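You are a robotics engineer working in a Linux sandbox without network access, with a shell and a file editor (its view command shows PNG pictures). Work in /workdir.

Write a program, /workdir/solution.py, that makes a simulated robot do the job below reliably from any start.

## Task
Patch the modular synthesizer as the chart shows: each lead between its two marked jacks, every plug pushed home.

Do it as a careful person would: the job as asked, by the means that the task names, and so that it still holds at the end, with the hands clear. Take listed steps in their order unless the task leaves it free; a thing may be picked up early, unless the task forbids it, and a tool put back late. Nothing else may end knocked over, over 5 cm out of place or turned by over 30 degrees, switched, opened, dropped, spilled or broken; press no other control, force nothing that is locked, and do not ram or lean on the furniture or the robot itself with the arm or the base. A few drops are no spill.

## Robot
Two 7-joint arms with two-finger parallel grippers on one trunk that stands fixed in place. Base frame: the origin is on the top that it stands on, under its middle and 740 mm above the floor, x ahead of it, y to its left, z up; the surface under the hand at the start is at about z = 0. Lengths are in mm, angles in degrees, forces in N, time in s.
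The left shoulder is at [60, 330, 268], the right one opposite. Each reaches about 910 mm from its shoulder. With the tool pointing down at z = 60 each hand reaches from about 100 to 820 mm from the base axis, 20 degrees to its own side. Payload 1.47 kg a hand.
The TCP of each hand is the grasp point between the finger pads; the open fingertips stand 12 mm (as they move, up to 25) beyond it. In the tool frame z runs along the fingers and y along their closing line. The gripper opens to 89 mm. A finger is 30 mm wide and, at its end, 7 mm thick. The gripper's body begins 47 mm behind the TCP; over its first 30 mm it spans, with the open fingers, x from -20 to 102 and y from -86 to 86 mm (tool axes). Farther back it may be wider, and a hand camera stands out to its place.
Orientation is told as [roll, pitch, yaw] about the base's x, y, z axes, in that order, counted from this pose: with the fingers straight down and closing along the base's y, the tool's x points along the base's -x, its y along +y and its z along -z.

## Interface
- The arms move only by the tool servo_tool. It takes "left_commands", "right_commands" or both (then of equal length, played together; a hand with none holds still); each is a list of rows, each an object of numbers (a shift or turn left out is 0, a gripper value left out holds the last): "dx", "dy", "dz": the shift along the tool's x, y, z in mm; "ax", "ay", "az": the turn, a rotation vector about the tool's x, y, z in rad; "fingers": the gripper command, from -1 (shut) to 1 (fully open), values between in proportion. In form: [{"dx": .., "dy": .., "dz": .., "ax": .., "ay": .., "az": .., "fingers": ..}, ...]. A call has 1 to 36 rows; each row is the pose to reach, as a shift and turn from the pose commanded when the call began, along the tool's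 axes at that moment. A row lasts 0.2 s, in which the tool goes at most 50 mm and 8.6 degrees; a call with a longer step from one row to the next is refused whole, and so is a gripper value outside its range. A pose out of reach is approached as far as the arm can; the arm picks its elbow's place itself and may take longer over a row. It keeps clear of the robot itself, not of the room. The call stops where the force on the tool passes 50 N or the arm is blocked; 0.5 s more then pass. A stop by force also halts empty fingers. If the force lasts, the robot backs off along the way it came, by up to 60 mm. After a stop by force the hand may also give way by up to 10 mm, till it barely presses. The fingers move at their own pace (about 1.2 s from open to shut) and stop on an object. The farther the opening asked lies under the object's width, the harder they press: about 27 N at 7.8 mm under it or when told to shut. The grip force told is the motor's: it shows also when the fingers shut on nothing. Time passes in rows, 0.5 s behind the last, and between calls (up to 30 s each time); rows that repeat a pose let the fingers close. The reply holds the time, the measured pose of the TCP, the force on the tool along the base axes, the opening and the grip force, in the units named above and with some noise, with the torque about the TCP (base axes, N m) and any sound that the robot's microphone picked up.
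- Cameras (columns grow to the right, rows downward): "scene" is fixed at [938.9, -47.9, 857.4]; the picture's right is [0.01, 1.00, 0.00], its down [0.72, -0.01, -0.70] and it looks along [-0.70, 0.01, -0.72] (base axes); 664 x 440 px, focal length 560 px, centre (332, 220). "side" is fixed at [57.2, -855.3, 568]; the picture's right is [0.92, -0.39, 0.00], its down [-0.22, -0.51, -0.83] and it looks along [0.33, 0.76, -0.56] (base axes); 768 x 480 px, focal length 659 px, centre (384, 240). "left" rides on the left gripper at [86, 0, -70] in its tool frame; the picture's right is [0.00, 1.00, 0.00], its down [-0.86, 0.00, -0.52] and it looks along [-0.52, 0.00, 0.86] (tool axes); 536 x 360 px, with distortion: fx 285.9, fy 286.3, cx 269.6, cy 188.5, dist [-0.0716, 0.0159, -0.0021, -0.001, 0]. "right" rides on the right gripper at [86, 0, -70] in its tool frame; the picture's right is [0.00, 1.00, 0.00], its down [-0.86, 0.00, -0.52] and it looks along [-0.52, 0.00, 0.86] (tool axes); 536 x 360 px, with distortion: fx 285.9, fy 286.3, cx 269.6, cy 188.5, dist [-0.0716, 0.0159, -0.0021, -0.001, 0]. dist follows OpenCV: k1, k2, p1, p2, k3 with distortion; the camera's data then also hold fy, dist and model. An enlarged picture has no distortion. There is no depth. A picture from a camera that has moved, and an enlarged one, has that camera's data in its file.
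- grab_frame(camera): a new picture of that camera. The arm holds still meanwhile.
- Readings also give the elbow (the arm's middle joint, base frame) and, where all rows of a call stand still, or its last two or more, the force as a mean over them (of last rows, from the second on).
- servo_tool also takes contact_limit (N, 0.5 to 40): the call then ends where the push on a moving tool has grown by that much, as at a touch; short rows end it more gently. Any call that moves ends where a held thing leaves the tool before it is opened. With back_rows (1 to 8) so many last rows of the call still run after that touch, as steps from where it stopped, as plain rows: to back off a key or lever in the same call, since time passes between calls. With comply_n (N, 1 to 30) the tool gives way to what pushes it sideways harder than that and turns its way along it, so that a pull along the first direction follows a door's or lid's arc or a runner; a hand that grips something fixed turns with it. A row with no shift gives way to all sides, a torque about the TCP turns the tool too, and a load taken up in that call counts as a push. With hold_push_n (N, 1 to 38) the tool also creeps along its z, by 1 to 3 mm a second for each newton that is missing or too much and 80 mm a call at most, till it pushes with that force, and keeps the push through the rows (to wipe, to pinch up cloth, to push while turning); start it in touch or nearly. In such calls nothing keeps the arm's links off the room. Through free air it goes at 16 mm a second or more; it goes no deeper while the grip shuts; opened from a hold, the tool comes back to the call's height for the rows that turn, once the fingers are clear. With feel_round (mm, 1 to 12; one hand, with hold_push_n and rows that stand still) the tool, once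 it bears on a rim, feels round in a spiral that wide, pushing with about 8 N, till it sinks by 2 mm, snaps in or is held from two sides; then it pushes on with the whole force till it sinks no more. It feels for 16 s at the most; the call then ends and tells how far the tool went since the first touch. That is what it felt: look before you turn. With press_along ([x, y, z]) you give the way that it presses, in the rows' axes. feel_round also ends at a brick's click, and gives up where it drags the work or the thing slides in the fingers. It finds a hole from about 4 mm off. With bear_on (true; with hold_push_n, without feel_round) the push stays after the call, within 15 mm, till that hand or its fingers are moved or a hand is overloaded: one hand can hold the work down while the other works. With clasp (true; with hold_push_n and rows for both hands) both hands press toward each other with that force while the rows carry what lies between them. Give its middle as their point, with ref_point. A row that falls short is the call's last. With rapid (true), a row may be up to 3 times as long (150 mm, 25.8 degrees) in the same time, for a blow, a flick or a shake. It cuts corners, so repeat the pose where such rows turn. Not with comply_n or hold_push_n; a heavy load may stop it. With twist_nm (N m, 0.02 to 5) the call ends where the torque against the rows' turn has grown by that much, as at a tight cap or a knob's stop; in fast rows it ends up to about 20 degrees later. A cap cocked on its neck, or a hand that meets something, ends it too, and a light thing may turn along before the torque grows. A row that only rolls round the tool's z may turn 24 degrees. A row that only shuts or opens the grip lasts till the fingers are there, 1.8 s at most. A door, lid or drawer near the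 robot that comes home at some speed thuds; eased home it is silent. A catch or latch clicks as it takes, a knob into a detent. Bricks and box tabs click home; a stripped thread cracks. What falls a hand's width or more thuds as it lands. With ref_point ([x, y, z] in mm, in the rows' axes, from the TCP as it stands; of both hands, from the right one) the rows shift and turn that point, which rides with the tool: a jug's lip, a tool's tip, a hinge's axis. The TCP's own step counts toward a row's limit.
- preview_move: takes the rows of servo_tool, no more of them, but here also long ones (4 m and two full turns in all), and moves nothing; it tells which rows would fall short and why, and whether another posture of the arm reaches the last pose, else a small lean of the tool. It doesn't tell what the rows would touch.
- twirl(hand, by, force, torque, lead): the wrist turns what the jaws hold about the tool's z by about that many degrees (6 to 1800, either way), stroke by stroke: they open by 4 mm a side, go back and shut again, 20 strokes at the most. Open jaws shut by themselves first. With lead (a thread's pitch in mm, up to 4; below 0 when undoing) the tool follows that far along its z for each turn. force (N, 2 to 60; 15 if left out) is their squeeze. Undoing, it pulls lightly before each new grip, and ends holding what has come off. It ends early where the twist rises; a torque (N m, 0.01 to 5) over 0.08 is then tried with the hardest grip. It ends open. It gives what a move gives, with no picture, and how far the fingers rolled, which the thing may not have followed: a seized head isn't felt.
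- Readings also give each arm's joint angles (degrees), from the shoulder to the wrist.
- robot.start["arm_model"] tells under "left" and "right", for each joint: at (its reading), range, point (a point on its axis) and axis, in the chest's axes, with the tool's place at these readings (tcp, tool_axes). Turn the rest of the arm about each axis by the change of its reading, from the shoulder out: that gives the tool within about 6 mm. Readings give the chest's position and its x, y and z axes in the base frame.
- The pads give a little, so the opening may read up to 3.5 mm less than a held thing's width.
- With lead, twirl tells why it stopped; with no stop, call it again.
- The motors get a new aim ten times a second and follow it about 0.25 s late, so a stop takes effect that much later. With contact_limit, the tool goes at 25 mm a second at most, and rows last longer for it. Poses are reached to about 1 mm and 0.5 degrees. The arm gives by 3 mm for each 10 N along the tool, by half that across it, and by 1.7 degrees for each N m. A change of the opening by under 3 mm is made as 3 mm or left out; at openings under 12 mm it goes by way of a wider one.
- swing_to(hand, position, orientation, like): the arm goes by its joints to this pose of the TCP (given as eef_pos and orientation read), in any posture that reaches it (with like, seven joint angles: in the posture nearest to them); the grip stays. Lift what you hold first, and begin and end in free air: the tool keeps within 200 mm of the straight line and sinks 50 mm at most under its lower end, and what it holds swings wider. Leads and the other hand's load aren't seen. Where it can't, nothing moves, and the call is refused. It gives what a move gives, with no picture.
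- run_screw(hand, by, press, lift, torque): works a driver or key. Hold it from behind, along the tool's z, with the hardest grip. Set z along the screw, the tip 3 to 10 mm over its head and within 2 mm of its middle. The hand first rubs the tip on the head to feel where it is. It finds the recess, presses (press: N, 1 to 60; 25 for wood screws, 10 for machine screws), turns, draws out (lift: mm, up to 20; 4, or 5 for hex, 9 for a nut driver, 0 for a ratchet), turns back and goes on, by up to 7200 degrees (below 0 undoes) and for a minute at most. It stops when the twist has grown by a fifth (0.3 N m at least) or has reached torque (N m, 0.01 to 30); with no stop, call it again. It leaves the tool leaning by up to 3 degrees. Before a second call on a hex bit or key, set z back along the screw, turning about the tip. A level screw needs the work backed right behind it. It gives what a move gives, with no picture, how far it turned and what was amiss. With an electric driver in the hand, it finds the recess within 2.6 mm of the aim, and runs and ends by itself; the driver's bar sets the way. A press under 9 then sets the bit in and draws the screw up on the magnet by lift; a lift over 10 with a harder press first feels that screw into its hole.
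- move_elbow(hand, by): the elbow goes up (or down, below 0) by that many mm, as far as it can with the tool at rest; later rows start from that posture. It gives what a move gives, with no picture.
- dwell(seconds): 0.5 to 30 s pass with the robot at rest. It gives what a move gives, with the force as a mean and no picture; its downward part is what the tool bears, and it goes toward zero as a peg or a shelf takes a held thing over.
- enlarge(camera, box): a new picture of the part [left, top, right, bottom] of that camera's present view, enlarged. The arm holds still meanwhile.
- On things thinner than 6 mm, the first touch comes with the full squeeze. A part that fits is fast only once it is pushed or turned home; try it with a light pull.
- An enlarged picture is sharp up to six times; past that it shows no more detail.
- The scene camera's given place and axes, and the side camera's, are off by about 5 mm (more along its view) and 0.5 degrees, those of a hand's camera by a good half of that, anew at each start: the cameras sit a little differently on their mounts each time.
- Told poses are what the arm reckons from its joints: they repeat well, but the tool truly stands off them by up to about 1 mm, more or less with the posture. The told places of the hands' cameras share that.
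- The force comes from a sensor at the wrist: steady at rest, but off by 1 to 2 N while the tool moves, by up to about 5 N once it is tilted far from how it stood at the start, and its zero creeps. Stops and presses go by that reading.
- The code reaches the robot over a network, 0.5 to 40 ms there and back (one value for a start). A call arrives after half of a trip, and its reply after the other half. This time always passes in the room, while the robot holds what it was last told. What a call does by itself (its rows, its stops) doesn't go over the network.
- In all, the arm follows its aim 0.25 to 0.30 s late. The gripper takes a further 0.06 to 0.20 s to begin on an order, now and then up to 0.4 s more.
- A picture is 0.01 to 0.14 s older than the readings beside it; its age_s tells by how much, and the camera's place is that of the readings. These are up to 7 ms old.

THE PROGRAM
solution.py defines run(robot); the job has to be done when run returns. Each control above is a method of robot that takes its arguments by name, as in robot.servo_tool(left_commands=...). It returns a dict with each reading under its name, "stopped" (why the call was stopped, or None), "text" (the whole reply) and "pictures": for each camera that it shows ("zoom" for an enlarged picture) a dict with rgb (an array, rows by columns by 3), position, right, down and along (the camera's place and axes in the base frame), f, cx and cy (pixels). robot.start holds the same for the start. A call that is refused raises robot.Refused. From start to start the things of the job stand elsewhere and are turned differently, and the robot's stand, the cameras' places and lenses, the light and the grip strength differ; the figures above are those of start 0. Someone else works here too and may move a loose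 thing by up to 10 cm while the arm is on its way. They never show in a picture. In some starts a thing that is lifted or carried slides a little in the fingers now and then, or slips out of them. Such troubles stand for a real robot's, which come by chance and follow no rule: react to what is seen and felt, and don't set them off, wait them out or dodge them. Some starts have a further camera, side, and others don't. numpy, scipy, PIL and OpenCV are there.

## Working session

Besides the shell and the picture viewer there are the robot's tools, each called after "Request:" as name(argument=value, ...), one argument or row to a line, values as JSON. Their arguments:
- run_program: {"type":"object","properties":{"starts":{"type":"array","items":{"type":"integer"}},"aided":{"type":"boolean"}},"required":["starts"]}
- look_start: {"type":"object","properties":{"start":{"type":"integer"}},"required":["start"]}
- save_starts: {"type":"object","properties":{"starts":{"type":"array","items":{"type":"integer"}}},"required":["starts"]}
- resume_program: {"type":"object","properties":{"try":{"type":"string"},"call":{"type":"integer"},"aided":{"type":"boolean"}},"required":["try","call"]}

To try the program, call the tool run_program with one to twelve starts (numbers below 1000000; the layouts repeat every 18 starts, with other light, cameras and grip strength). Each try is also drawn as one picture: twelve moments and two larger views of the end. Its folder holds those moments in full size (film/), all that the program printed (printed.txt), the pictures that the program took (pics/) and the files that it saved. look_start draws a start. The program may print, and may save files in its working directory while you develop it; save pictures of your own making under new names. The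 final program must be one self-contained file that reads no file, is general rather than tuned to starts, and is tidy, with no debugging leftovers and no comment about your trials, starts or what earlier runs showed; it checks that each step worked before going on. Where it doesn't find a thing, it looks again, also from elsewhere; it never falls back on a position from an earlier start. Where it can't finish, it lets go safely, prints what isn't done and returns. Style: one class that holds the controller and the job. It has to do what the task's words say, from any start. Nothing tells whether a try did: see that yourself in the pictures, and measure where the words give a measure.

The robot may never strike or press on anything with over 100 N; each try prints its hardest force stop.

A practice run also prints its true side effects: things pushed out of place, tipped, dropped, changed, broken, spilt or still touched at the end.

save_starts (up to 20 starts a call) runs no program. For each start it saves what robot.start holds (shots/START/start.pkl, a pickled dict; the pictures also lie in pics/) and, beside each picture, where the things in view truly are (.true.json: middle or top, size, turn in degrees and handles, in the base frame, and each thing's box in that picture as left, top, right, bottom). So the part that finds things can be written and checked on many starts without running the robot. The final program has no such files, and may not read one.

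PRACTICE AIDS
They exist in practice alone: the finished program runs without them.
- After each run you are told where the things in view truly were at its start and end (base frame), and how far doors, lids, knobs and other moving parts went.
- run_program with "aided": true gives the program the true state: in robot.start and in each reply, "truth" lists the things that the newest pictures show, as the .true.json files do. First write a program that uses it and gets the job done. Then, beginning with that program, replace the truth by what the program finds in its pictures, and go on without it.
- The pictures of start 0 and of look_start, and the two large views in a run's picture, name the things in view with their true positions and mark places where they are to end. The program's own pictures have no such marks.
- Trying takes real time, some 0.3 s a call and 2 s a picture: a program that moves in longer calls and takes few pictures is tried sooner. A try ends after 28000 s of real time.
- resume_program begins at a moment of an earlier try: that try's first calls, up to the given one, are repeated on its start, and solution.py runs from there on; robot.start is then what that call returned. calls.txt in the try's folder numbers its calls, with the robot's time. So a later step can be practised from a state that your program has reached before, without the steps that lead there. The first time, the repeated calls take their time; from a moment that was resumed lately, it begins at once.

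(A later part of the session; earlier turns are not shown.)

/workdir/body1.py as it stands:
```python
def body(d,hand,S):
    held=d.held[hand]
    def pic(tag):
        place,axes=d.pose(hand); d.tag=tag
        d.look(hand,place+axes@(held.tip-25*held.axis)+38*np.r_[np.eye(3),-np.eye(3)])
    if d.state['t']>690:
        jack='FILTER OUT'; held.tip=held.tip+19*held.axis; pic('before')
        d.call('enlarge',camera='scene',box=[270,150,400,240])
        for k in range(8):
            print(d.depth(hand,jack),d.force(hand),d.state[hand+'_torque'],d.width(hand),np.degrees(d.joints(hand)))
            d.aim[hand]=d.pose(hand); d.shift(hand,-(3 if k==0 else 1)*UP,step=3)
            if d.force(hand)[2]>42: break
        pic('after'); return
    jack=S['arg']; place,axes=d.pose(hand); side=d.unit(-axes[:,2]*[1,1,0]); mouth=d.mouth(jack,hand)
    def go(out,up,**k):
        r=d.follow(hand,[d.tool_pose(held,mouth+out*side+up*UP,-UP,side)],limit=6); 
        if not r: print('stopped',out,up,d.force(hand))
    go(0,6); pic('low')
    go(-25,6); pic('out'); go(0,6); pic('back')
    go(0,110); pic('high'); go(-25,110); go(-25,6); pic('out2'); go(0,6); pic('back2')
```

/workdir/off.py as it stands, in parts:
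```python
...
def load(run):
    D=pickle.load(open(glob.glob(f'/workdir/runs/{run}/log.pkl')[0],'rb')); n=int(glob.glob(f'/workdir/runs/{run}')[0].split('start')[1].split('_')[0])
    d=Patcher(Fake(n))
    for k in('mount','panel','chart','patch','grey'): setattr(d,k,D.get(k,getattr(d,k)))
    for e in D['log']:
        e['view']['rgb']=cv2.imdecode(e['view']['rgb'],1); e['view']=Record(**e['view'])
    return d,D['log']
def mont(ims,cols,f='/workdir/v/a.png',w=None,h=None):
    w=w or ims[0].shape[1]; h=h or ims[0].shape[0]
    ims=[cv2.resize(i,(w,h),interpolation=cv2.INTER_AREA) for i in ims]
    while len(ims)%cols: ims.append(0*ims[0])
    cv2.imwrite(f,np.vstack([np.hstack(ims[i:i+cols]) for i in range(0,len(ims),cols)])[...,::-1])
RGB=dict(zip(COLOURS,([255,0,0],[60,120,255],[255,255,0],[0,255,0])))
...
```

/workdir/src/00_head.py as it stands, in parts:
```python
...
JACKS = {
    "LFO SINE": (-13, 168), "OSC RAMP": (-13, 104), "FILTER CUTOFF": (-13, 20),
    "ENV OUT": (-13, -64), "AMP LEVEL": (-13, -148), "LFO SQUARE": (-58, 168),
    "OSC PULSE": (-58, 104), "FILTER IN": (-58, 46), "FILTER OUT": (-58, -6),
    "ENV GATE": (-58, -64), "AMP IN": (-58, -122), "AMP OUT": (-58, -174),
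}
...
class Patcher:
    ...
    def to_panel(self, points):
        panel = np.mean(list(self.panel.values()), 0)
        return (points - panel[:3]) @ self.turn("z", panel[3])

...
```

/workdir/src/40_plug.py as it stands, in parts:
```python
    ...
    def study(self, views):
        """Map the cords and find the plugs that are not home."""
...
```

View /workdir/v/a.png

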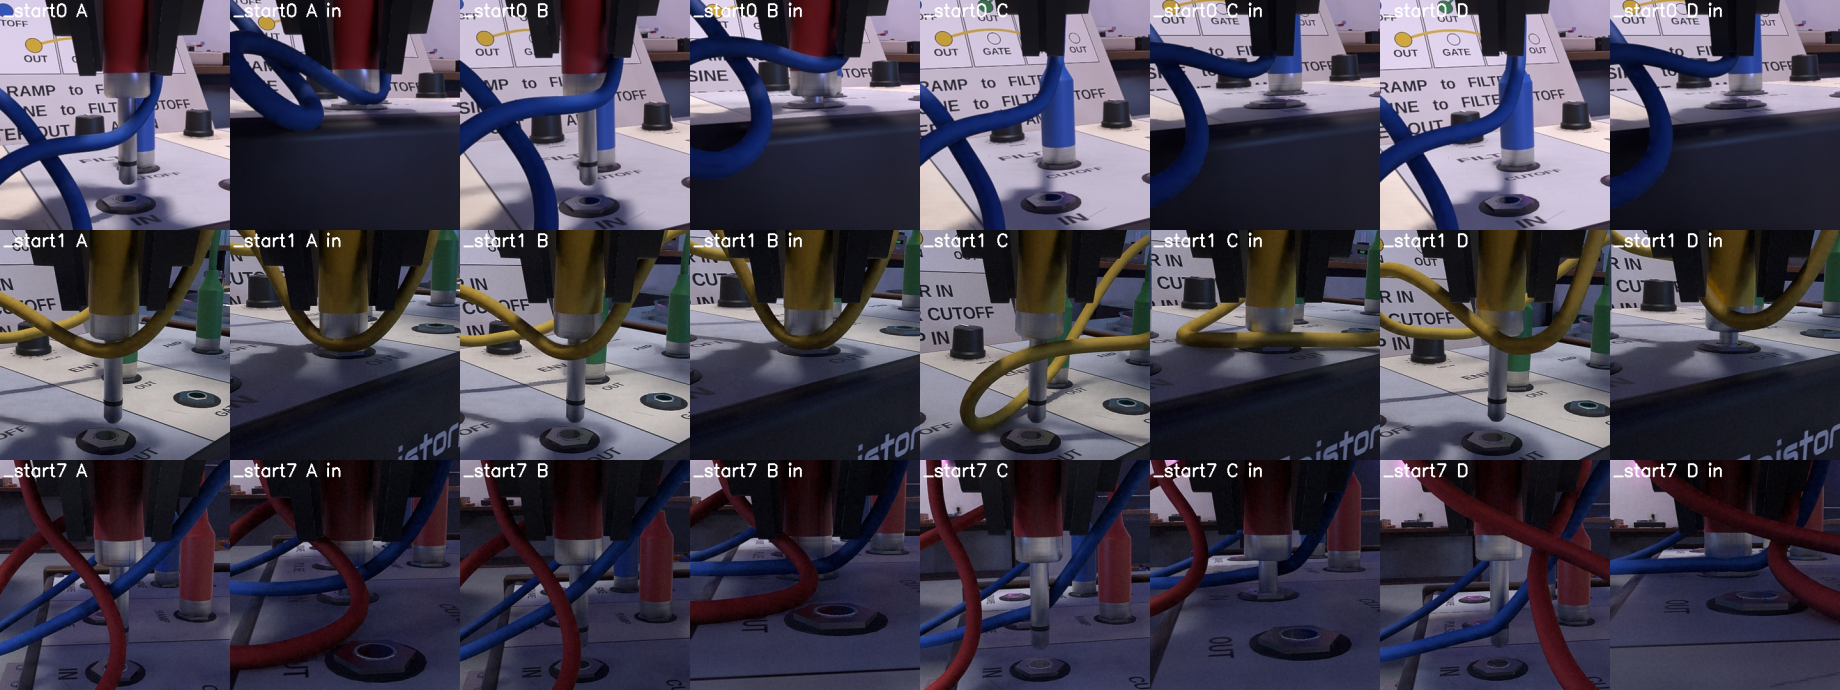

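```bash
cd /workdir; cat > q5.py <<'E'
from off import *
ims=[]
for s in (0,1,2,3,5,7,11,14):
    d,L=load(f'014_start{s}')
    for jack in ('FILTER IN','FILTER OUT'):
        k=[i for i,e in enumerate(L) if e['tag']=='jack' and e['arg']==jack][0]
        j=max(i for i in range(k) if L[i]['tag']=='survey'); i=j
        while L[i-1]['tag']=='survey' and L[i-1]['view'].hand==L[j]['view'].hand and j-i<5: i-=1
        d.seated=L[j]['seated']; d.study([e['view'] for e in L[i:j+1]])
        im=np.zeros((330,400,3),np.uint8); f=lambda p:np.stack([200-p[...,1]*0.8,170-p[...,0]*0.8],-1).astype(int)
        cv2.rectangle(im,tuple(f(np.array([92,214])).tolist()),tuple(f(np.array([-92,-214])).tolist()),(90,90,90))
        for n,p in JACKS.items(): cv2.circle(im,tuple(f(np.array(p)).tolist()),8,(255,255,255) if n==jack else (90,90,90))
        txt=''
        for c,P in d.cords.items():
            P=d.to_panel(P)
            for p in P[np.argsort(P[:,2])]: cv2.circle(im,tuple(f(p).tolist()),1+int(max(p[2],0)/45),[int(v*(0.45+0.55*np.clip(p[2]/150,0,1))) for v in RGB[c]],-1)
            r=np.linalg.norm(P[:,:2]-JACKS[jack],axis=1)
            if len(r) and r.min()<25: txt+=' %s %.0f z%.0f'%(c[0],r.min(),P[r.argmin(),2])
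        cv2.putText(im,f'{s} {jack[7:]}'+txt,(3,18),0,0.6,(255,255,255),1); ims.append(im)
mont(ims,4)
E
python3 q5.py
```

```text
(no output)
```

View /workdir/v/a.png

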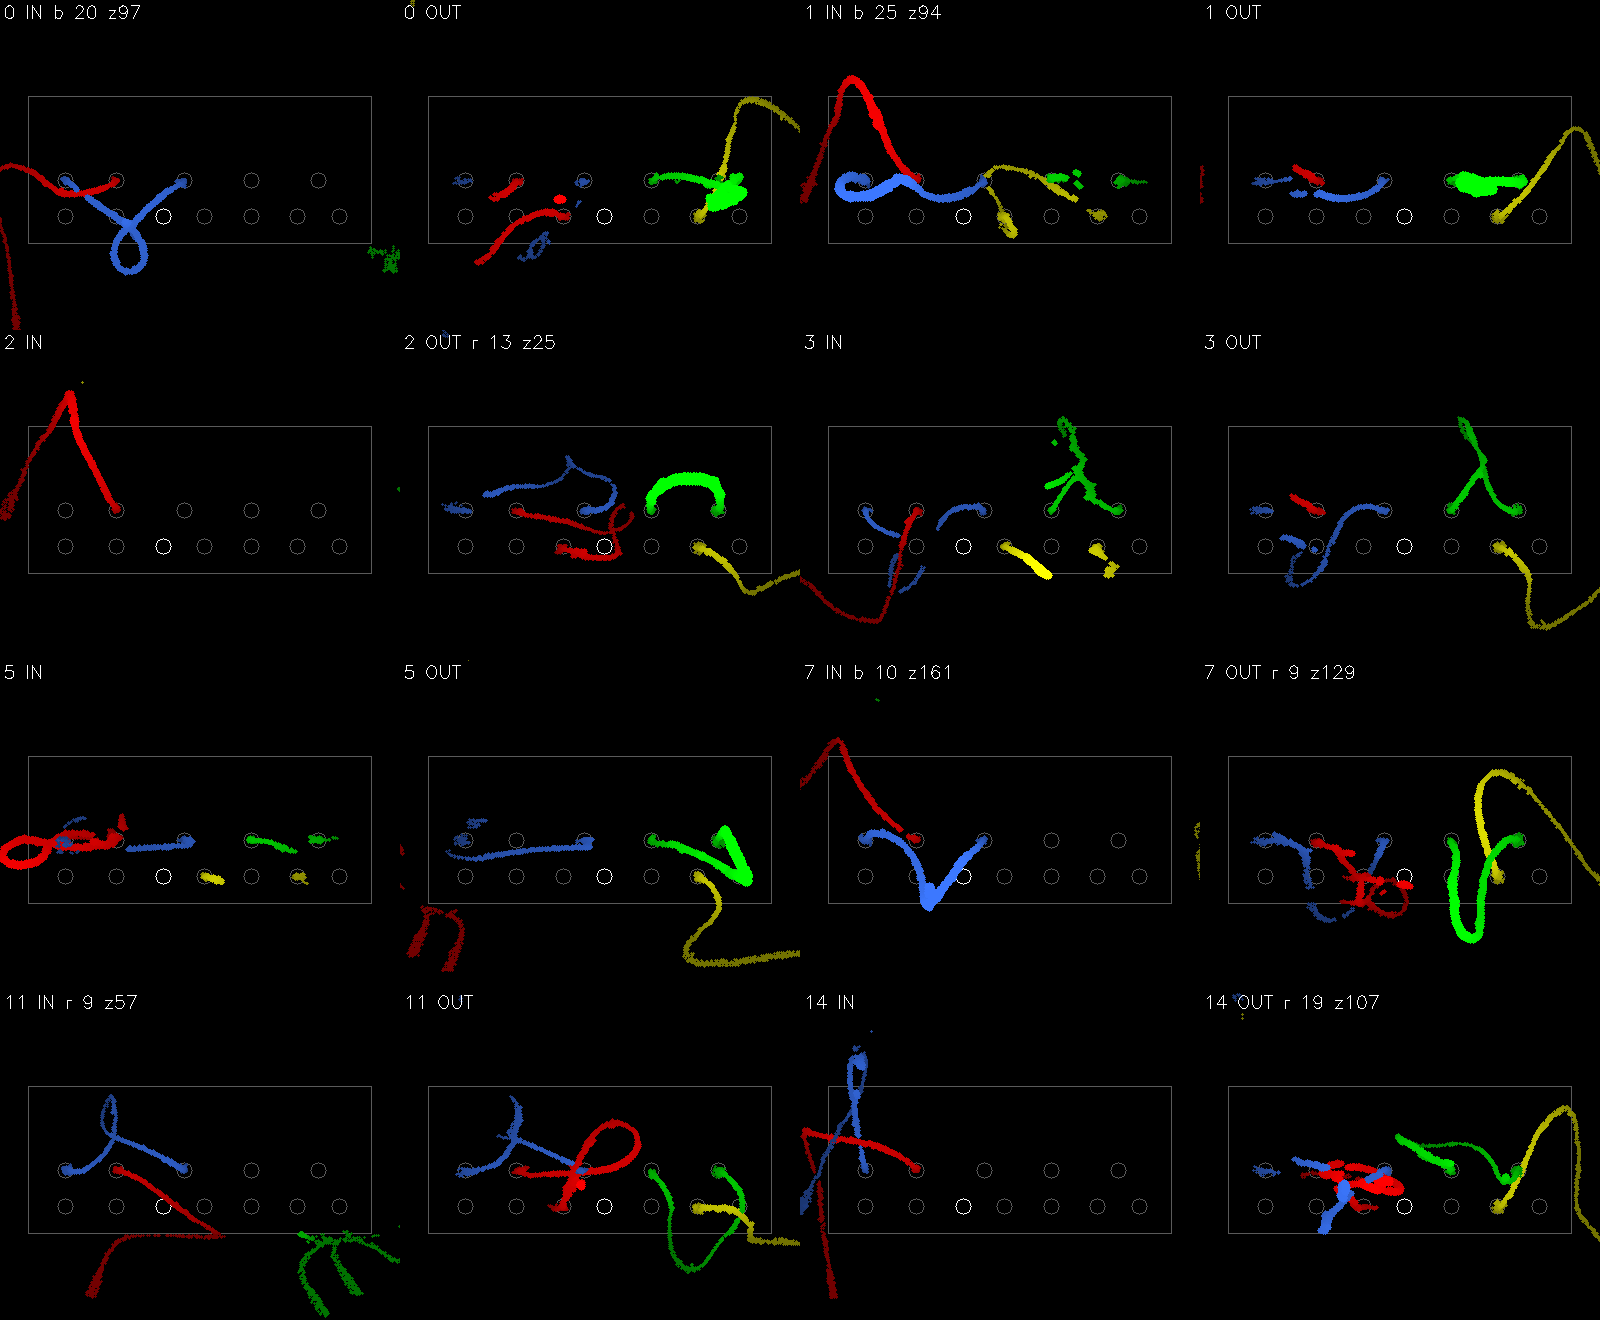

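```bash
cd /workdir; grep -h "STOP" runs/014_start*/trace.txt | grep force | cut -c1-130; ls runs/014_start2/pics | grep png | awk -F_ '$1>640 && $1<715' | tr '\n' ' '; python3 - <<'E'
import cv2,glob,numpy as np
fs=[f for f in sorted(glob.glob('runs/014_start2/pics/*.png')) if 645<int(f.split('/')[-1][:3])<660]
print(fs)
ims=[cv2.resize(cv2.imread(f),(768,480)) for f in fs[:2]]
cv2.imwrite('v/a.png',np.hstack(ims))
E
```

```text
[c483 581s p111] !! STOP swing_to stopped (right hand): the force on the tool passed its limit at 63 N (the readings are from afte
[c1012 1267s p241] !! STOP servo_tool stopped in row 1 (left hand): the force on the tool passed its limit at 61 N (the readings a
[c567 692s p143] !! STOP servo_tool stopped in row 2 (right hand): the force on the tool passed its limit at 109 N (the readings a
[c700 862s p162] !! STOP swing_to stopped (right hand): the force on the tool passed its limit at 58 N (the readings are from afte
[c701 864s p162] !! STOP swing_to stopped (right hand): the force on the tool passed its limit at 59 N (the readings are from afte
[c704 868s p162] !! STOP swing_to stopped (right hand): the force on the tool passed its limit at 60 N (the readings are from afte
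642_right.png 644_right.png 672_zoom.png 673_side.png 677_right.png 679_right.png 681_right.png 683_right.png 685_right.png 687_right.png 709_zoom.png 710_side.png []Traceback (most recent call last):
  File "<stdin>", line 5, in <module>
    return _nx.concatenate(arrs, 1, dtype=dtype, casting=casting)
           ~~~~~~~~~~~~~~~^^^^^^^^^^^^^^^^^^^^^^^^^^^^^^^^^^^^^^^
ValueError: need at least one array to concatenate
```

View /workdir/v/a.png

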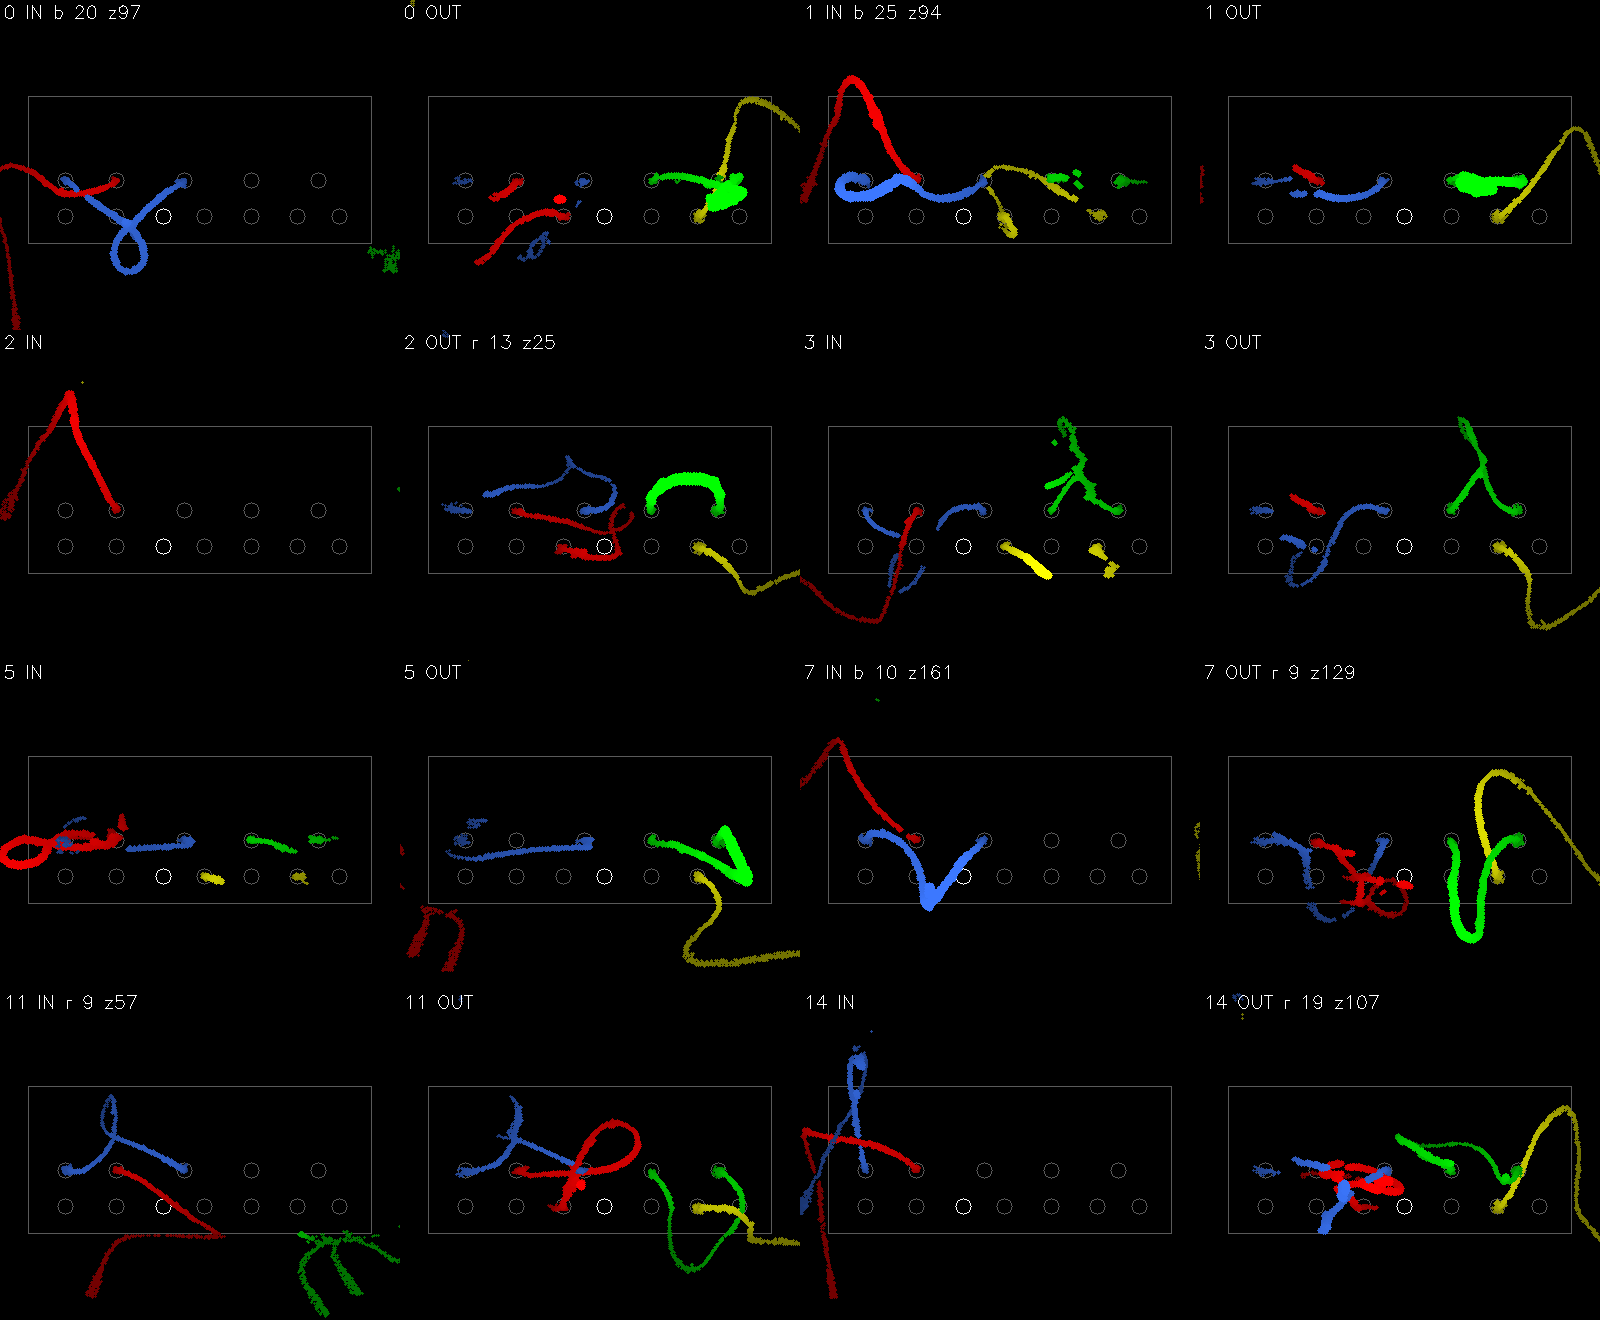

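```bash
cd /workdir; ls runs/014_start2/pics | grep png | awk -F_ '$1>700' | tr '\n' ' '; python3 - <<'E'
import cv2,glob,numpy as np
a=cv2.imread('runs/014_start2/pics/709_zoom.png')[::-1,::-1]; b=cv2.imread('runs/014_start2/pics/710_side.png')[60:330,250:620]
cv2.imwrite('v/a.png',np.hstack([cv2.resize(a,(670,450)),cv2.resize(b,(617,450),interpolation=cv2.INTER_CUBIC)]))
E
grep -B12 -A6 "c483" runs/014_start0/trace.txt | grep -v SURVEY | cut -c1-170
```

```text
709_zoom.png 710_side.png 731_zoom.png 732_zoom.png 733_zoom.png 734_zoom.png 766_zoom.png 767_zoom.png 768_zoom.png 769_zoom.png 771_zoom.png 772_zoom.png [c428 510s p102]  measure True [ 8.  -0.3 80. ] slant 19.1 s0.79 w 15.1 F (1 -1 -4)
[c433 516s p103]  measure True [ 7.9 -0.2 79.9] slant 19.9 s0.82 w 15.1 F (0 -2 -1)
[c433 516s p103] CARRY 108 (47 -29 1 152 -17 68 -54) snag 4
[c437 521s p104] ENTER True tries 1
[c448 530s p104] PRESS True 9.4/-1 13.1/5 16.5/4 18.8/6 19.4/11 20.2/18 22.3/19 25.3/17 27.9/19 ['heard: snap'] 31.7/15
[c452 536s p105] SEAT True ['AMP LEVEL nan']
[c467 548s p111] PLAN g(158 -275 9) az188 el0 s0.84 -> None slant -90 behind 203 side [-0.5  0.4  0.7] J(41 -25 -0 166 -63 51 120) cost 0.5 nos 0 6s
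[c477 573s p111]  measure True [-258.7    0.    19. ] slant -90.0 s0.82 w 4.0 F (0 -2 -0)
[c477 573s p111] !! lay green 203.0
[c478 573s p111]   no route (394 -325 78) (4 -10 -3 156 -1 34 -13) at (392 -273 140) (25 -25 3 165 -68 43 114)
[c479 573s p111]   no route (447 -205 78) (20 3 -2 141 0 36 -27) at (392 -273 140) (25 -25 3 165 -68 43 114)
[c483 581s p111] !! STOP swing_to stopped (right hand): the force on the tool passed its limit at 63 N (the readings are from after the stop); the command
[c483 581s p111]   travel failed (394 -365 78) (-2 -9 -4 155 -1 34 -20) at (377 -330 79) (1 -11 -1 157 -1 38 -15)
[c483 581s p111]  measure True [-258.7    0.    19. ] slant -90.0 s0.82 w 4.0 F (-12 25 7)
[c483 581s p111] CARRY None (1 -11 -1 157 -1 38 -15) snag 156
[c484 581s p111] !! carry failed
[c485 583s p111]   touch shift let_go (374 -325 70) (-7 13 4)
[c503 601s p117] PLAN y(285 -370 9) az164 el0 s0.97 -> AMP IN slant 45 behind 0 side [0.  0.1 1. ] J(-54 25 48 122 -13 88 -157) cost 6.2 nos 0 4s
[c506 608s p118]  inspect y(286 -369 9) az164 el-0 s0.81
[c508 611s p119]  inspect y(286 -368 8) az164 el-0 s0.81
```

View /workdir/v/a.png

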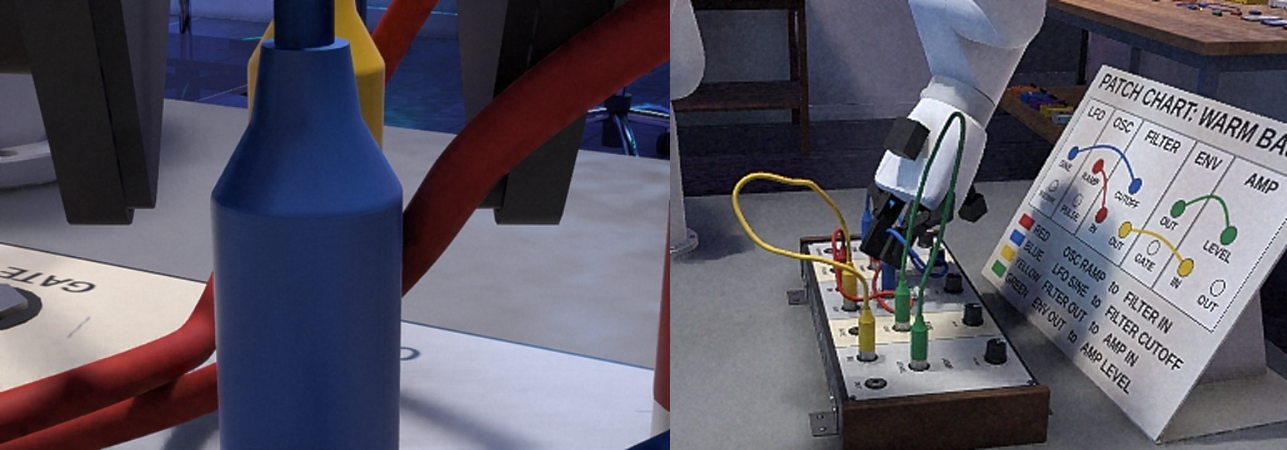

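```bash
cd /workdir; sed -n 1,42p runs/014_start5/trace.txt | grep -v -E "SURVEY|inspect" | cut -c1-170; echo; awk '/c50[0-9] /,/c84[0-9] /' runs/014_start3/trace.txt | grep -v -E "inspect|CHECK|PRESS" | cut -c1-190 | sed -n 8,70p
```

```text
[c18 19s p7] cal right True [-1.4  0.   3.7  0.3 -0.1  0.2] [351.1  10.5  54.2   0.2] [535.1 -38.7   1.2]
[c34 36s p13] cal left True [-2.9  0.5 -1.4 -0.3 -0.1 -0.1] [351.9  10.1  50.   -0.2] [535.1 -38.7   1.2]
[c50 54s p19] PLAN b(207 425 5) az170 el0 s0.94 -> LFO SINE slant 45 behind 0 side [0.  0.1 1. ] J(23 7 -36 139 -8 79 158) cost 2.7 nos 0 4s
[c57 71s p21]   touch lower take (270 417 31) (0 -0 0)
[c61 76s p22]  measure True [30.1  1.3 65.7] slant 47.6 s0.83 w 15.5 F (0 -0 -0)
[c66 82s p23]  measure True [31.9 -0.2 66. ] slant 47.7 s0.83 w 16.0 F (0 0 -0)
[c66 82s p23] CARRY 24 (10 12 -2 119 23 92 24) snag 0
[c70 86s p24]   touch shift enter (365 190 120) (-0 -0 1)
[c72 87s p25]  measure True [32.3  0.3 65.5] slant 46.7 s0.85 w 15.5 F (0 0 -0)
[c74 90s p25]   touch shift enter (364 189 121) (0 0 0)
[c76 90s p26]  measure True [32.4  0.  65.4] slant 46.9 s0.85 w 15.5 F (0 0 -0)
[c78 94s p26] ENTER True tries 3
[c87 103s p26] PRESS True 8.6/0 11.9/13 12.0/24 19.3/12 20.3/19 24.3/14 27.0/14 ['heard: snap'] 29.8/13
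[c91 109s p27] SEAT True ['LFO SINE -0.1']
[c106 122s p33] PLAN b(228 350 5) az141 el0 s0.90 -> FILTER CUTOFF slant 45 behind 0 side [0.1 0.1 1. ] J(50 6 -35 140 -10 79 158) cost -17.1 nos 0 4s
[c113 139s p35]   touch lower take (279 312 30) (0 -0 0)
[c117 144s p36]  measure True [30.3  1.5 64.4] slant 45.6 s0.80 w 15.5 F (0 0 -0)
[c122 151s p37]  measure True [30.4 -0.1 65.5] slant 45.8 s0.84 w 15.5 F (-0 0 -1)
[c122 151s p37] CARRY 276 (59 30 1 91 -18 102 -20) snag 0
[c126 155s p38]   touch shift enter (342 4 119) (0 0 -0)
[c128 156s p39]  measure True [30.7  0.3 65.6] slant 46.3 s0.82 w 15.5 F (-0 0 -1)
[c130 158s p39]   touch shift enter (342 3 119) (0 0 0)
[c132 159s p40]  measure True [30.   0.5 65.6] slant 46.3 s0.83 w 15.5 F (0 0 -1)
[c134 162s p40]   touch shift enter (342 5 118) (-0 0 -0)
[c136 163s p41]  measure True [30.2  0.5 65.6] slant 46.2 s0.83 w 15.5 F (0 0 -1)
[c138 166s p41]   touch shift enter (344 4 120) (0 0 0)
[c140 166s p42]  measure True [30.3  0.5 65.7] slant 46.6 s0.82 w 15.5 F (-0 0 -1)
[c142 170s p42] ENTER True tries 5
[c153 180s p42] PRESS False 8.2/-0 9.4/18 13.0/23 22.3/7 23.2/13 24.0/17 25.3/20 27.0/21 29.4/22 30.5/22 36.7/14
[c153 180s p42] !! no snap FILTER CUTOFF 32
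[c159 189s p42] PRESS False -0.6/1 4.2/14
[c159 189s p42] !! no snap FILTER CUTOFF 42
[c164 197s p43] SEAT True ['FILTER CUTOFF nan']
[c180 211s p49] PLAN r(142 216 5) az157 el0 s0.96 -> OSC RAMP slant 54 behind 0 side [-0.  -0.1  1. ] J(71 -8 -30 150 2 73 -160) cost 7.7 nos 0 3s

[c602 740s p155] SURVEY left r(251 147 7) az171 el0 s0.68
[c602 740s p155] PLAN None nos 0 0s
[c626 770s p164] SURVEY right 
[c626 770s p164] PLAN None nos 0 0s
[c669 825s p182] SURVEY left r(257 147 2) az169 el-26 s0.65
[c670 825s p182] PLAN r(257 147 2) az169 el-26 s0.65 -> None slant 70 behind 123 side [-0.7  0.1  0.7] J(33 -26 3 164 -22 24 -134) cost 13.4 nos 0 4s
[c676 842s p182]  measure True [164.8   0.   83.3] slant 70.0 s0.83 w 4.1 F (1 0 -1)
[c676 842s p182] !! lay red 123.0
[c677 842s p182]   no route (343 181 79) (37 -7 1 152 -26 46 133) at (404 126 154) (31 -18 1 156 -22 23 -138)
[c678 842s p182]   no route (347 181 79) (35 -1 -0 144 -16 53 151) at (404 126 154) (31 -18 1 156 -22 23 -138)
[c679 842s p182]   no route (297 181 79) (40 -8 0 152 -14 54 155) at (404 126 154) (31 -18 1 156 -22 23 -138)
[c679 842s p182] CARRY None (31 -18 1 156 -22 23 -138) snag 29
[c680 842s p182] !! carry failed
[c681 851s p182]   touch shift let_go (405 126 87) (0 1 1)
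[c706 876s p191] SURVEY left r(253 162 -2) az164 el-13 s0.92
[c707 876s p191] PLAN r(253 162 -2) az164 el-13 s0.92 -> None slant -70 behind 155 side [-0.6 -0.6  0.6] J(50 5 4 129 -37 66 100) cost 7.7 nos 0 4s
[c717 904s p191] !! take failed r(253 162 -2) az164 el-13 s0.92
[c741 935s p200] SURVEY left r(236 158 7) az168 el0 s0.91
[c742 935s p200] PLAN r(236 158 7) az168 el0 s0.91 -> None slant 50 behind 171 side [-0.7 -0.   0.7] J(31 -10 0 146 -5 39 -145) cost 7.8 nos 0 4s
[c748 952s p200]  measure True [167.2   0.  168.8] slant 50.0 s0.83 w 1.9 F (0 0 -0)
[c748 952s p200] !! lay red 171.0
[c748 952s p200] CARRY None (26 -3 2 137 -4 42 -149) snag 112
[c749 952s p200] !! carry failed
[c750 957s p200]   touch shift let_go (443 132 82) (0 0 1)
[c775 983s p209] SURVEY left r(236 157 7) az168 el0 s0.90
[c776 983s p209] PLAN r(236 157 7) az168 el0 s0.90 -> None slant 90 behind 219 side [-0.   0.9  0.3] J(-6 17 -5 133 72 79 27) cost 13.2 nos 0 3s
[c782 1000s p209]  measure True [274.7   0.   19. ] slant 90.0 s0.83 w 3.6 F (-1 0 -2)
[c782 1000s p209] !! lay red 219.0
[c789 1013s p209]  measure True [274.7   0.   19. ] slant 90.0 s0.83 w 3.6 F (1 0 0)
[c789 1013s p209] CARRY 0 (57 -19 -1 165 -0 34 131) snag 119
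[c791 1018s p209]   touch shift let_go (221 93 26) (2 -1 2)
[c817 1048s p218] SURVEY left r(316 316 7) az71 el0 s0.98
[c818 1048s p218] PLAN r(316 316 7) az71 el0 s0.98 -> FILTER IN slant 45 behind 0 side [0. 0. 1.] J(52 -11 -2 158 -42 67 150) cost -12.8 nos 0 2s
[c828 1067s p222]  measure True [32.  -0.7 63.2] slant 45.2 s0.81 w 15.1 F (0 0 -1)
[c833 1073s p223]  measure True [33.  -0.1 63.3] slant 46.5 s0.83 w 15.1 F (0 1 -1)
[c833 1073s p223] CARRY 132 (52 -12 26 165 49 -22 158) snag 0
[c837 1079s p224] ENTER True tries 1
```

```bash
cd /workdir; sed -n 75,230p src/30_see.py; grep -h " cal " runs/01[14]_start*/trace.txt | cut -c1-110
```

```text
            view.maps["light"] = np.log(rgb.mean(2) + 8)
            view.maps.update(zip("RGB", np.sqrt(rgb + 4).transpose(2, 0, 1).copy()))
            if view.width > 20:
                hidden = self.finger_mask(view)
                for layer in view.maps.values():
                    layer[hidden] = np.nan
        return view.maps[name]

    def finger_mask(self, view):
        """The pixels that the view's own fingers cover."""
        mask = np.zeros(view.rgb.shape[:2], np.uint8)
        axes = view.told_axes.T @ LENS_AXES
        y = view.width / 2
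        tip = 25 - 13 * (view.width / 89) ** 4
        blocks = (((-15, 15), (y + 0.5, y + 7), (tip - 40, tip)), ((-8, 8), (y + 7, y + 14), (tip - 45, tip - 7)),
                  ((-14, 14), (y + 3, y + 21), (tip - 62, tip - 40)), ((-8, 8), (y + 14, y + 52), (tip - 72, tip - 50)))
        for block in blocks:
            corners = np.stack(np.meshgrid(*block), -1).reshape(-1, 3)
            for side in (-1, 1):
                pixels = self.project(view, view.told_place + (corners * [1, side, 1] - LENS) @ axes.T)
                cv2.fillConvexPoly(mask, cv2.convexHull(pixels.round().astype(np.int32)), 1)
        return mask > 0

    # ---------------------------------------------------------------- the synthesizer and the chart

    def ring_contrast(self, view, centres):
        """How well each point stands in the middle of a jack's dark washer on the light panel."""
        spokes = self.heading(np.arange(0, 360, 22.5))
        around = centres[..., None, :]
        contrast = (self.sample(view, "light", around + (WASHER + 2.5) * spokes)
                    - self.sample(view, "light", around + (WASHER - 1.2) * spokes))
        return np.sort(np.nan_to_num(contrast, nan=-1), -1)[..., 3]

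    def find_panel(self, view):
        """The panel's pose (x, y, z, yaw) from the pattern of its jacks, or None."""
        step = 2.0
        xs, ys = np.arange(60, 560, step), np.arange(-500, 500, step)
        grid = np.stack(np.meshgrid(xs, ys, [PANEL_HEIGHT], indexing="ij"), -1)[:, :, 0]
        rings = maximum_filter(np.clip(self.ring_contrast(view, grid), 0, 0.25), 5)
        best, pose = 1.5, None
        for yaw in np.arange(-60, 60.1, 1.5):
            offsets = np.rint(LAYOUT @ self.turn("z", yaw).T / step).astype(int)
            score = cv2.blur(sum(np.roll(rings, -offset[:2], (0, 1)) for offset in offsets), (3, 3))
            if score.max() > best:
                best, pose = score.max(), np.r_[grid[np.unravel_index(score.argmax(), score.shape)], yaw]
        return pose

    def find_jacks(self, view, span):
        """The jacks that a view shows within span of their expected places, as (index, pixel)."""
        steps = np.arange(-span, span + 0.1, 1.0)
        nearby = np.stack(np.meshgrid(steps, steps, [0]), -1).reshape(-1, 3)
        spokes = self.heading(np.arange(0, 360, 11.25))
        radii = WASHER + np.arange(-1.5, 2.1, 0.1)
        design = np.c_[spokes[:, :2], np.ones(len(spokes))]
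        found = []
        for index, centre in enumerate(self.on_panel(LAYOUT, view.hand)):
            contrast = self.ring_contrast(view, centre + nearby)
            if contrast.max() < 0.1:
                continue
            centre = centre + nearby[contrast.argmax()]
            for _ in range(3):
                light = np.exp(self.sample(view, "light", centre + radii[:, None, None] * spokes))
                rise = np.nan_to_num(np.gradient(light, axis=0)).clip(0) ** 3
                edge = radii @ rise / (rise.sum(0) + 1e-9)
                fit = np.linalg.lstsq(design, edge, rcond=None)[0]
                centre = centre + [fit[0], fit[1], 0]
            if np.std(edge - design @ fit) < 0.3 and abs(fit[2] - WASHER) < 0.8:
                found.append((index, self.project(view, centre)))
        return found

    def adjust(self, hand, views):
        """Fit the camera's mount and the panel's pose to the jacks in views.  True if that fits well."""
        for span in (8, 3):
            sightings = [(view, *map(np.array, zip(*found))) for view in views
                         if (found := self.find_jacks(view, span))]
            if sum(len(indices) >= 4 for _, indices, _ in sightings) < 3:
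                return False

            def misfit(values):
                self.mount[hand], self.panel[hand] = values[:6] * [1, 1, 1, 0.01, 0.01, 0.01], values[6:]
                jacks = self.on_panel(LAYOUT, hand)
                errors = [(self.project(view, jacks[indices]) - pixels).ravel() for view, indices, pixels in sightings]
                return np.r_[np.concatenate(errors), values[:6] * [0.1, 0.1, 0.1, 0.5, 0.5, 0.5]]

            start = np.r_[self.mount[hand] * [1, 1, 1, 100, 100, 100], self.panel[hand]]
            errors = misfit(least_squares(misfit, start, loss="soft_l1", f_scale=0.4).x)
        return np.median(np.abs(errors)) < 0.5

    def chart_frame(self, chart):
        """Rows: across the chart to the left, up its face, and into it."""
        return (self.turn("z", chart[2]) @ self.turn("y", CHART_LEAN))[:, [1, 2, 0]].T

    def on_chart(self, chart, local):
        return np.array([chart[0], chart[1], 0]) + np.asarray(local, float) @ self.chart_frame(chart)[:2]

    def read_chart(self, views):
        """Find the chart by its coloured marks and read which jacks each lead joins.  True if it is clear."""
        marks = np.r_[CHART_KEYS, CHART_MARKS]
        spot = np.array([[0, 0], [5, 0], [-5, 0], [0, 5], [0, -5]])

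        def tint(name, points):
            values = np.array([self.sample(view, name, points) for view in views])
            return np.nansum(values, 0) / np.maximum(np.isfinite(values).sum(0), 1)

        chart = np.r_[self.on_panel([200, 0, 0])[:2], np.mean(list(self.panel.values()), 0)[3]]
        for span, step, swing, spots in ((160, 8, 3.0, spot[:1]), (8, 2, 0.5, spot), (3, 1, 0.25, spot)):
            steps = np.arange(-span, span + 0.1, step)
            shifts = np.stack(np.meshgrid(steps, steps, [0]), -1).reshape(-1, 3)
            best = -1
            for yaw in chart[2] + swing * np.arange(-8, 9):
                points = self.on_chart([*chart[:2], yaw], marks[:, None] + spots) + shifts[:, None, None]
                score = tint("any", points).mean(2).sum(1)
                if score.max() > best:
                    best, found = score.max(), np.r_[chart[:2] + shifts[score.argmax(), :2], yaw]
            chart = found
        points = self.on_chart(chart, CHART_MARKS[:, None] + spot)
        patch = {colour: [jack for jack, value in zip(JACKS, tint(colour, points).mean(1)) if value > 0.55]
                 for colour in COLOURS}
        if best < 8 or any(len(jacks) != 2 for jacks in patch.values()) or self.patch not in ({}, patch):
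            return False
        self.chart, self.patch = chart, patch
        return True

    def park(self, hand):
        """Raise the hand over its own side of the table, looking down at it."""
        lenses = [np.array([x, SIDE[hand] * y, z]) for z in (490.0, 540.0) for y in (440, 500) for x in (340, 390)]
        return self.reach(hand, [self.viewpoint(lens, lens * [1, 0.9, 0], 90 * SIDE[hand]) for lens in lenses])

    def visit(self, hand, station):
        """Take the camera to a station (lens, target, spin), which is told for the left hand."""
        lens, target = self.on_panel(np.array(station[:2]) * [1, SIDE[hand], 1])
        shifts = np.array([[0, 0, 0], [40, 0, 0], [-40, 0, 0], [0, 0, 50]])
        return self.reach(hand, [self.viewpoint(lens + shift, target, SIDE[hand] * station[2]) for shift in shifts])

    def calibrate(self, hand):
        """Look at the panel from several sides, to learn its pose and the camera's mount."""
        for x, y in ((250, 20), (250, 200), (350, -100), (200, -200)):
            if self.panel:
                break
            lens = np.array([x, SIDE[hand] * y, 440.0])
            if self.reach(hand, [self.viewpoint(lens, lens * [1, 1, 0] + [50, 0, 0], 15 * SIDE[hand])]):
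                pose = self.find_panel(self.look(hand))
                if pose is not None:
                    self.panel[hand] = pose
        if not self.panel:
            return False
        self.panel[hand] = np.mean(list(self.panel.values()), 0)
        views = []
        for count, station in enumerate(PANEL_STATIONS, 1):
            views += [self.look(hand)] if self.visit(hand, station) else []
            if count >= 6 and self.adjust(hand, views) and (self.patch or self.read_chart(views)):
                return True
        return False
[c18 18s p7] cal right True [ 0.3  0.9 -3.7 -0.2 -0.1  0.1] [300.6 -41.1  53.4   0.1] [476.6 -23.9   4.8]
[c34 34s p13] cal left True [-1.6  3.1 -4.1  0.3 -0.3 -0.2] [300.3 -40.1  52.6  -0. ] [476.6 -23.9   4.8]
[c18 19s p7] cal right True [-1.2  2.6 -2.6 -0.1 -0.1  0. ] [351.3   9.8  53.1   0.2] [508.3  25.4  -6.3]
[c34 36s p13] cal left True [-2.1 -1.   0.8 -0.2 -0.1 -0.3] [351.    9.8  51.3   0. ] [508.3  25.4  -6.3]
[c18 18s p7] cal right True [-1.  -1.2 -0.4 -0.   0.3 -0.3] [349.   59.7  53.1  -0. ] [511.   15.6   7.5]
[c34 34s p13] cal left True [ 2.2  3.3  4.6  0.2 -0.2  0.2] [351.5  61.4  51.3   0.3] [511.   15.6   7.5]
[c18 18s p7] cal right True [ 0.8  1.9 -2.7 -0.  -0.3  0.2] [299.5 -40.3  54.2   0.2] [437.5 -54.7  -1.3]
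[c34 36s p13] cal left True [ 1.3 -1.3 -2.1  0.1  0.2 -0.2] [300.8 -39.7  53.6   0.1] [437.5 -54.7  -1.3]
[c18 18s p7] cal right True [-0.5  3.5 -6.3  0.1 -0.4  0.1] [350.5 -90.2  53.1   0.2] [528.5 -11.6   1.9]
[c34 37s p13] cal left True [ 1.3 -1.  -1.2 -0.   0.  -0.1] [350.6 -89.6  52.2   0. ] [528.5 -11.6   1.9]
[c17 18s p7] cal right True [ 2.7 -1.2 -1.4  0.3 -0.   0.3] [351.6  60.4  54.1   0.1] [504.6  27.8  -0.1]
[c33 35s p13] cal left True [-1.9 -0.1 -1.6  0.1 -0.1 -0.2] [351.2  59.7  51.9  -0.1] [504.6  27.8  -0.1]
[c18 18s p7] cal right True [ 0.1  0.9 -4.2 -0.1 -0.2  0.2] [300.5 -41.2  54.2   0.1] [477.5 -24.8   4.9]
[c34 34s p13] cal left True [-1.3  2.5 -2.7  0.3 -0.3 -0.3] [300.6 -40.3  51.   -0.1] [477.5 -24.8   4.9]
[c18 17s p7] cal right True [-0.8  2.3 -2.4 -0.  -0.  -0.1] [351.3   9.7  53.1   0. ] [507.3  26.8  -7. ]
[c34 34s p13] cal left True [-1.7 -1.6  0.5 -0.1  0.  -0.4] [351.    9.8  51.3  -0.1] [507.3  26.8  -7. ]
[c18 18s p7] cal right True [-1.  -1.9  0.6  0.   0.3 -0.3] [349.2  59.7  52.1  -0. ] [513.2  13.6   8.2]
[c34 34s p13] cal left True [ 2.1  3.2  4.7  0.2 -0.3  0.3] [351.4  61.3  50.9   0.3] [513.2  13.6   8.2]
[c18 18s p7] cal right True [ 1.4  1.5 -2.4  0.  -0.2  0. ] [299.6 -40.3  54.   -0. ] [439.6 -55.4  -0.8]
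[c34 37s p13] cal left True [ 1.1 -1.8 -1.4  0.1  0.3 -0.3] [301.1 -39.9  52.8   0. ] [439.6 -55.4  -0.8]
[c19 18s p7] cal right True [ 0.4 -0.4  0.1  0.3 -0.1  0.1] [350.8 -39.   52.2   0.2] [507.8 -67.3   6.2]
[c35 36s p13] cal left True [-0.2  1.8 -4.1  0.2 -0.3  0.1] [351.8 -39.1  51.4   0.2] [507.8 -67.3   6.2]
[c18 18s p7] cal right True [-0.2  3.  -4.9  0.1 -0.4  0.1] [350.7 -90.2  51.7   0.1] [525.7 -10.8   1.1]
[c34 37s p13] cal left True [ 1.2 -0.9 -1.  -0.   0.  -0. ] [350.5 -89.5  52.2   0. ] [525.7 -10.8   1.1]
[c18 19s p7] cal right True [-1.4  0.   3.7  0.3 -0.1  0.2] [351.1  10.5  54.2   0.2] [535.1 -38.7   1.2]
[c34 36s p13] cal left True [-2.9  0.5 -1.4 -0.3 -0.1 -0.1] [351.9  10.1  50.   -0.2] [535.1 -38.7   1.2]
[c18 17s p7] cal right True [-1.5  1.   1.  -0.   0.1  0.1] [350.4 -40.2  52.6   0. ] [511.4 -57.1  -2.5]
[c34 35s p13] cal left True [ 1.   2.2  0.1  0.1  0.1 -0.2] [350.9 -40.   51.8  -0.1] [511.4 -57.1  -2.5]
```

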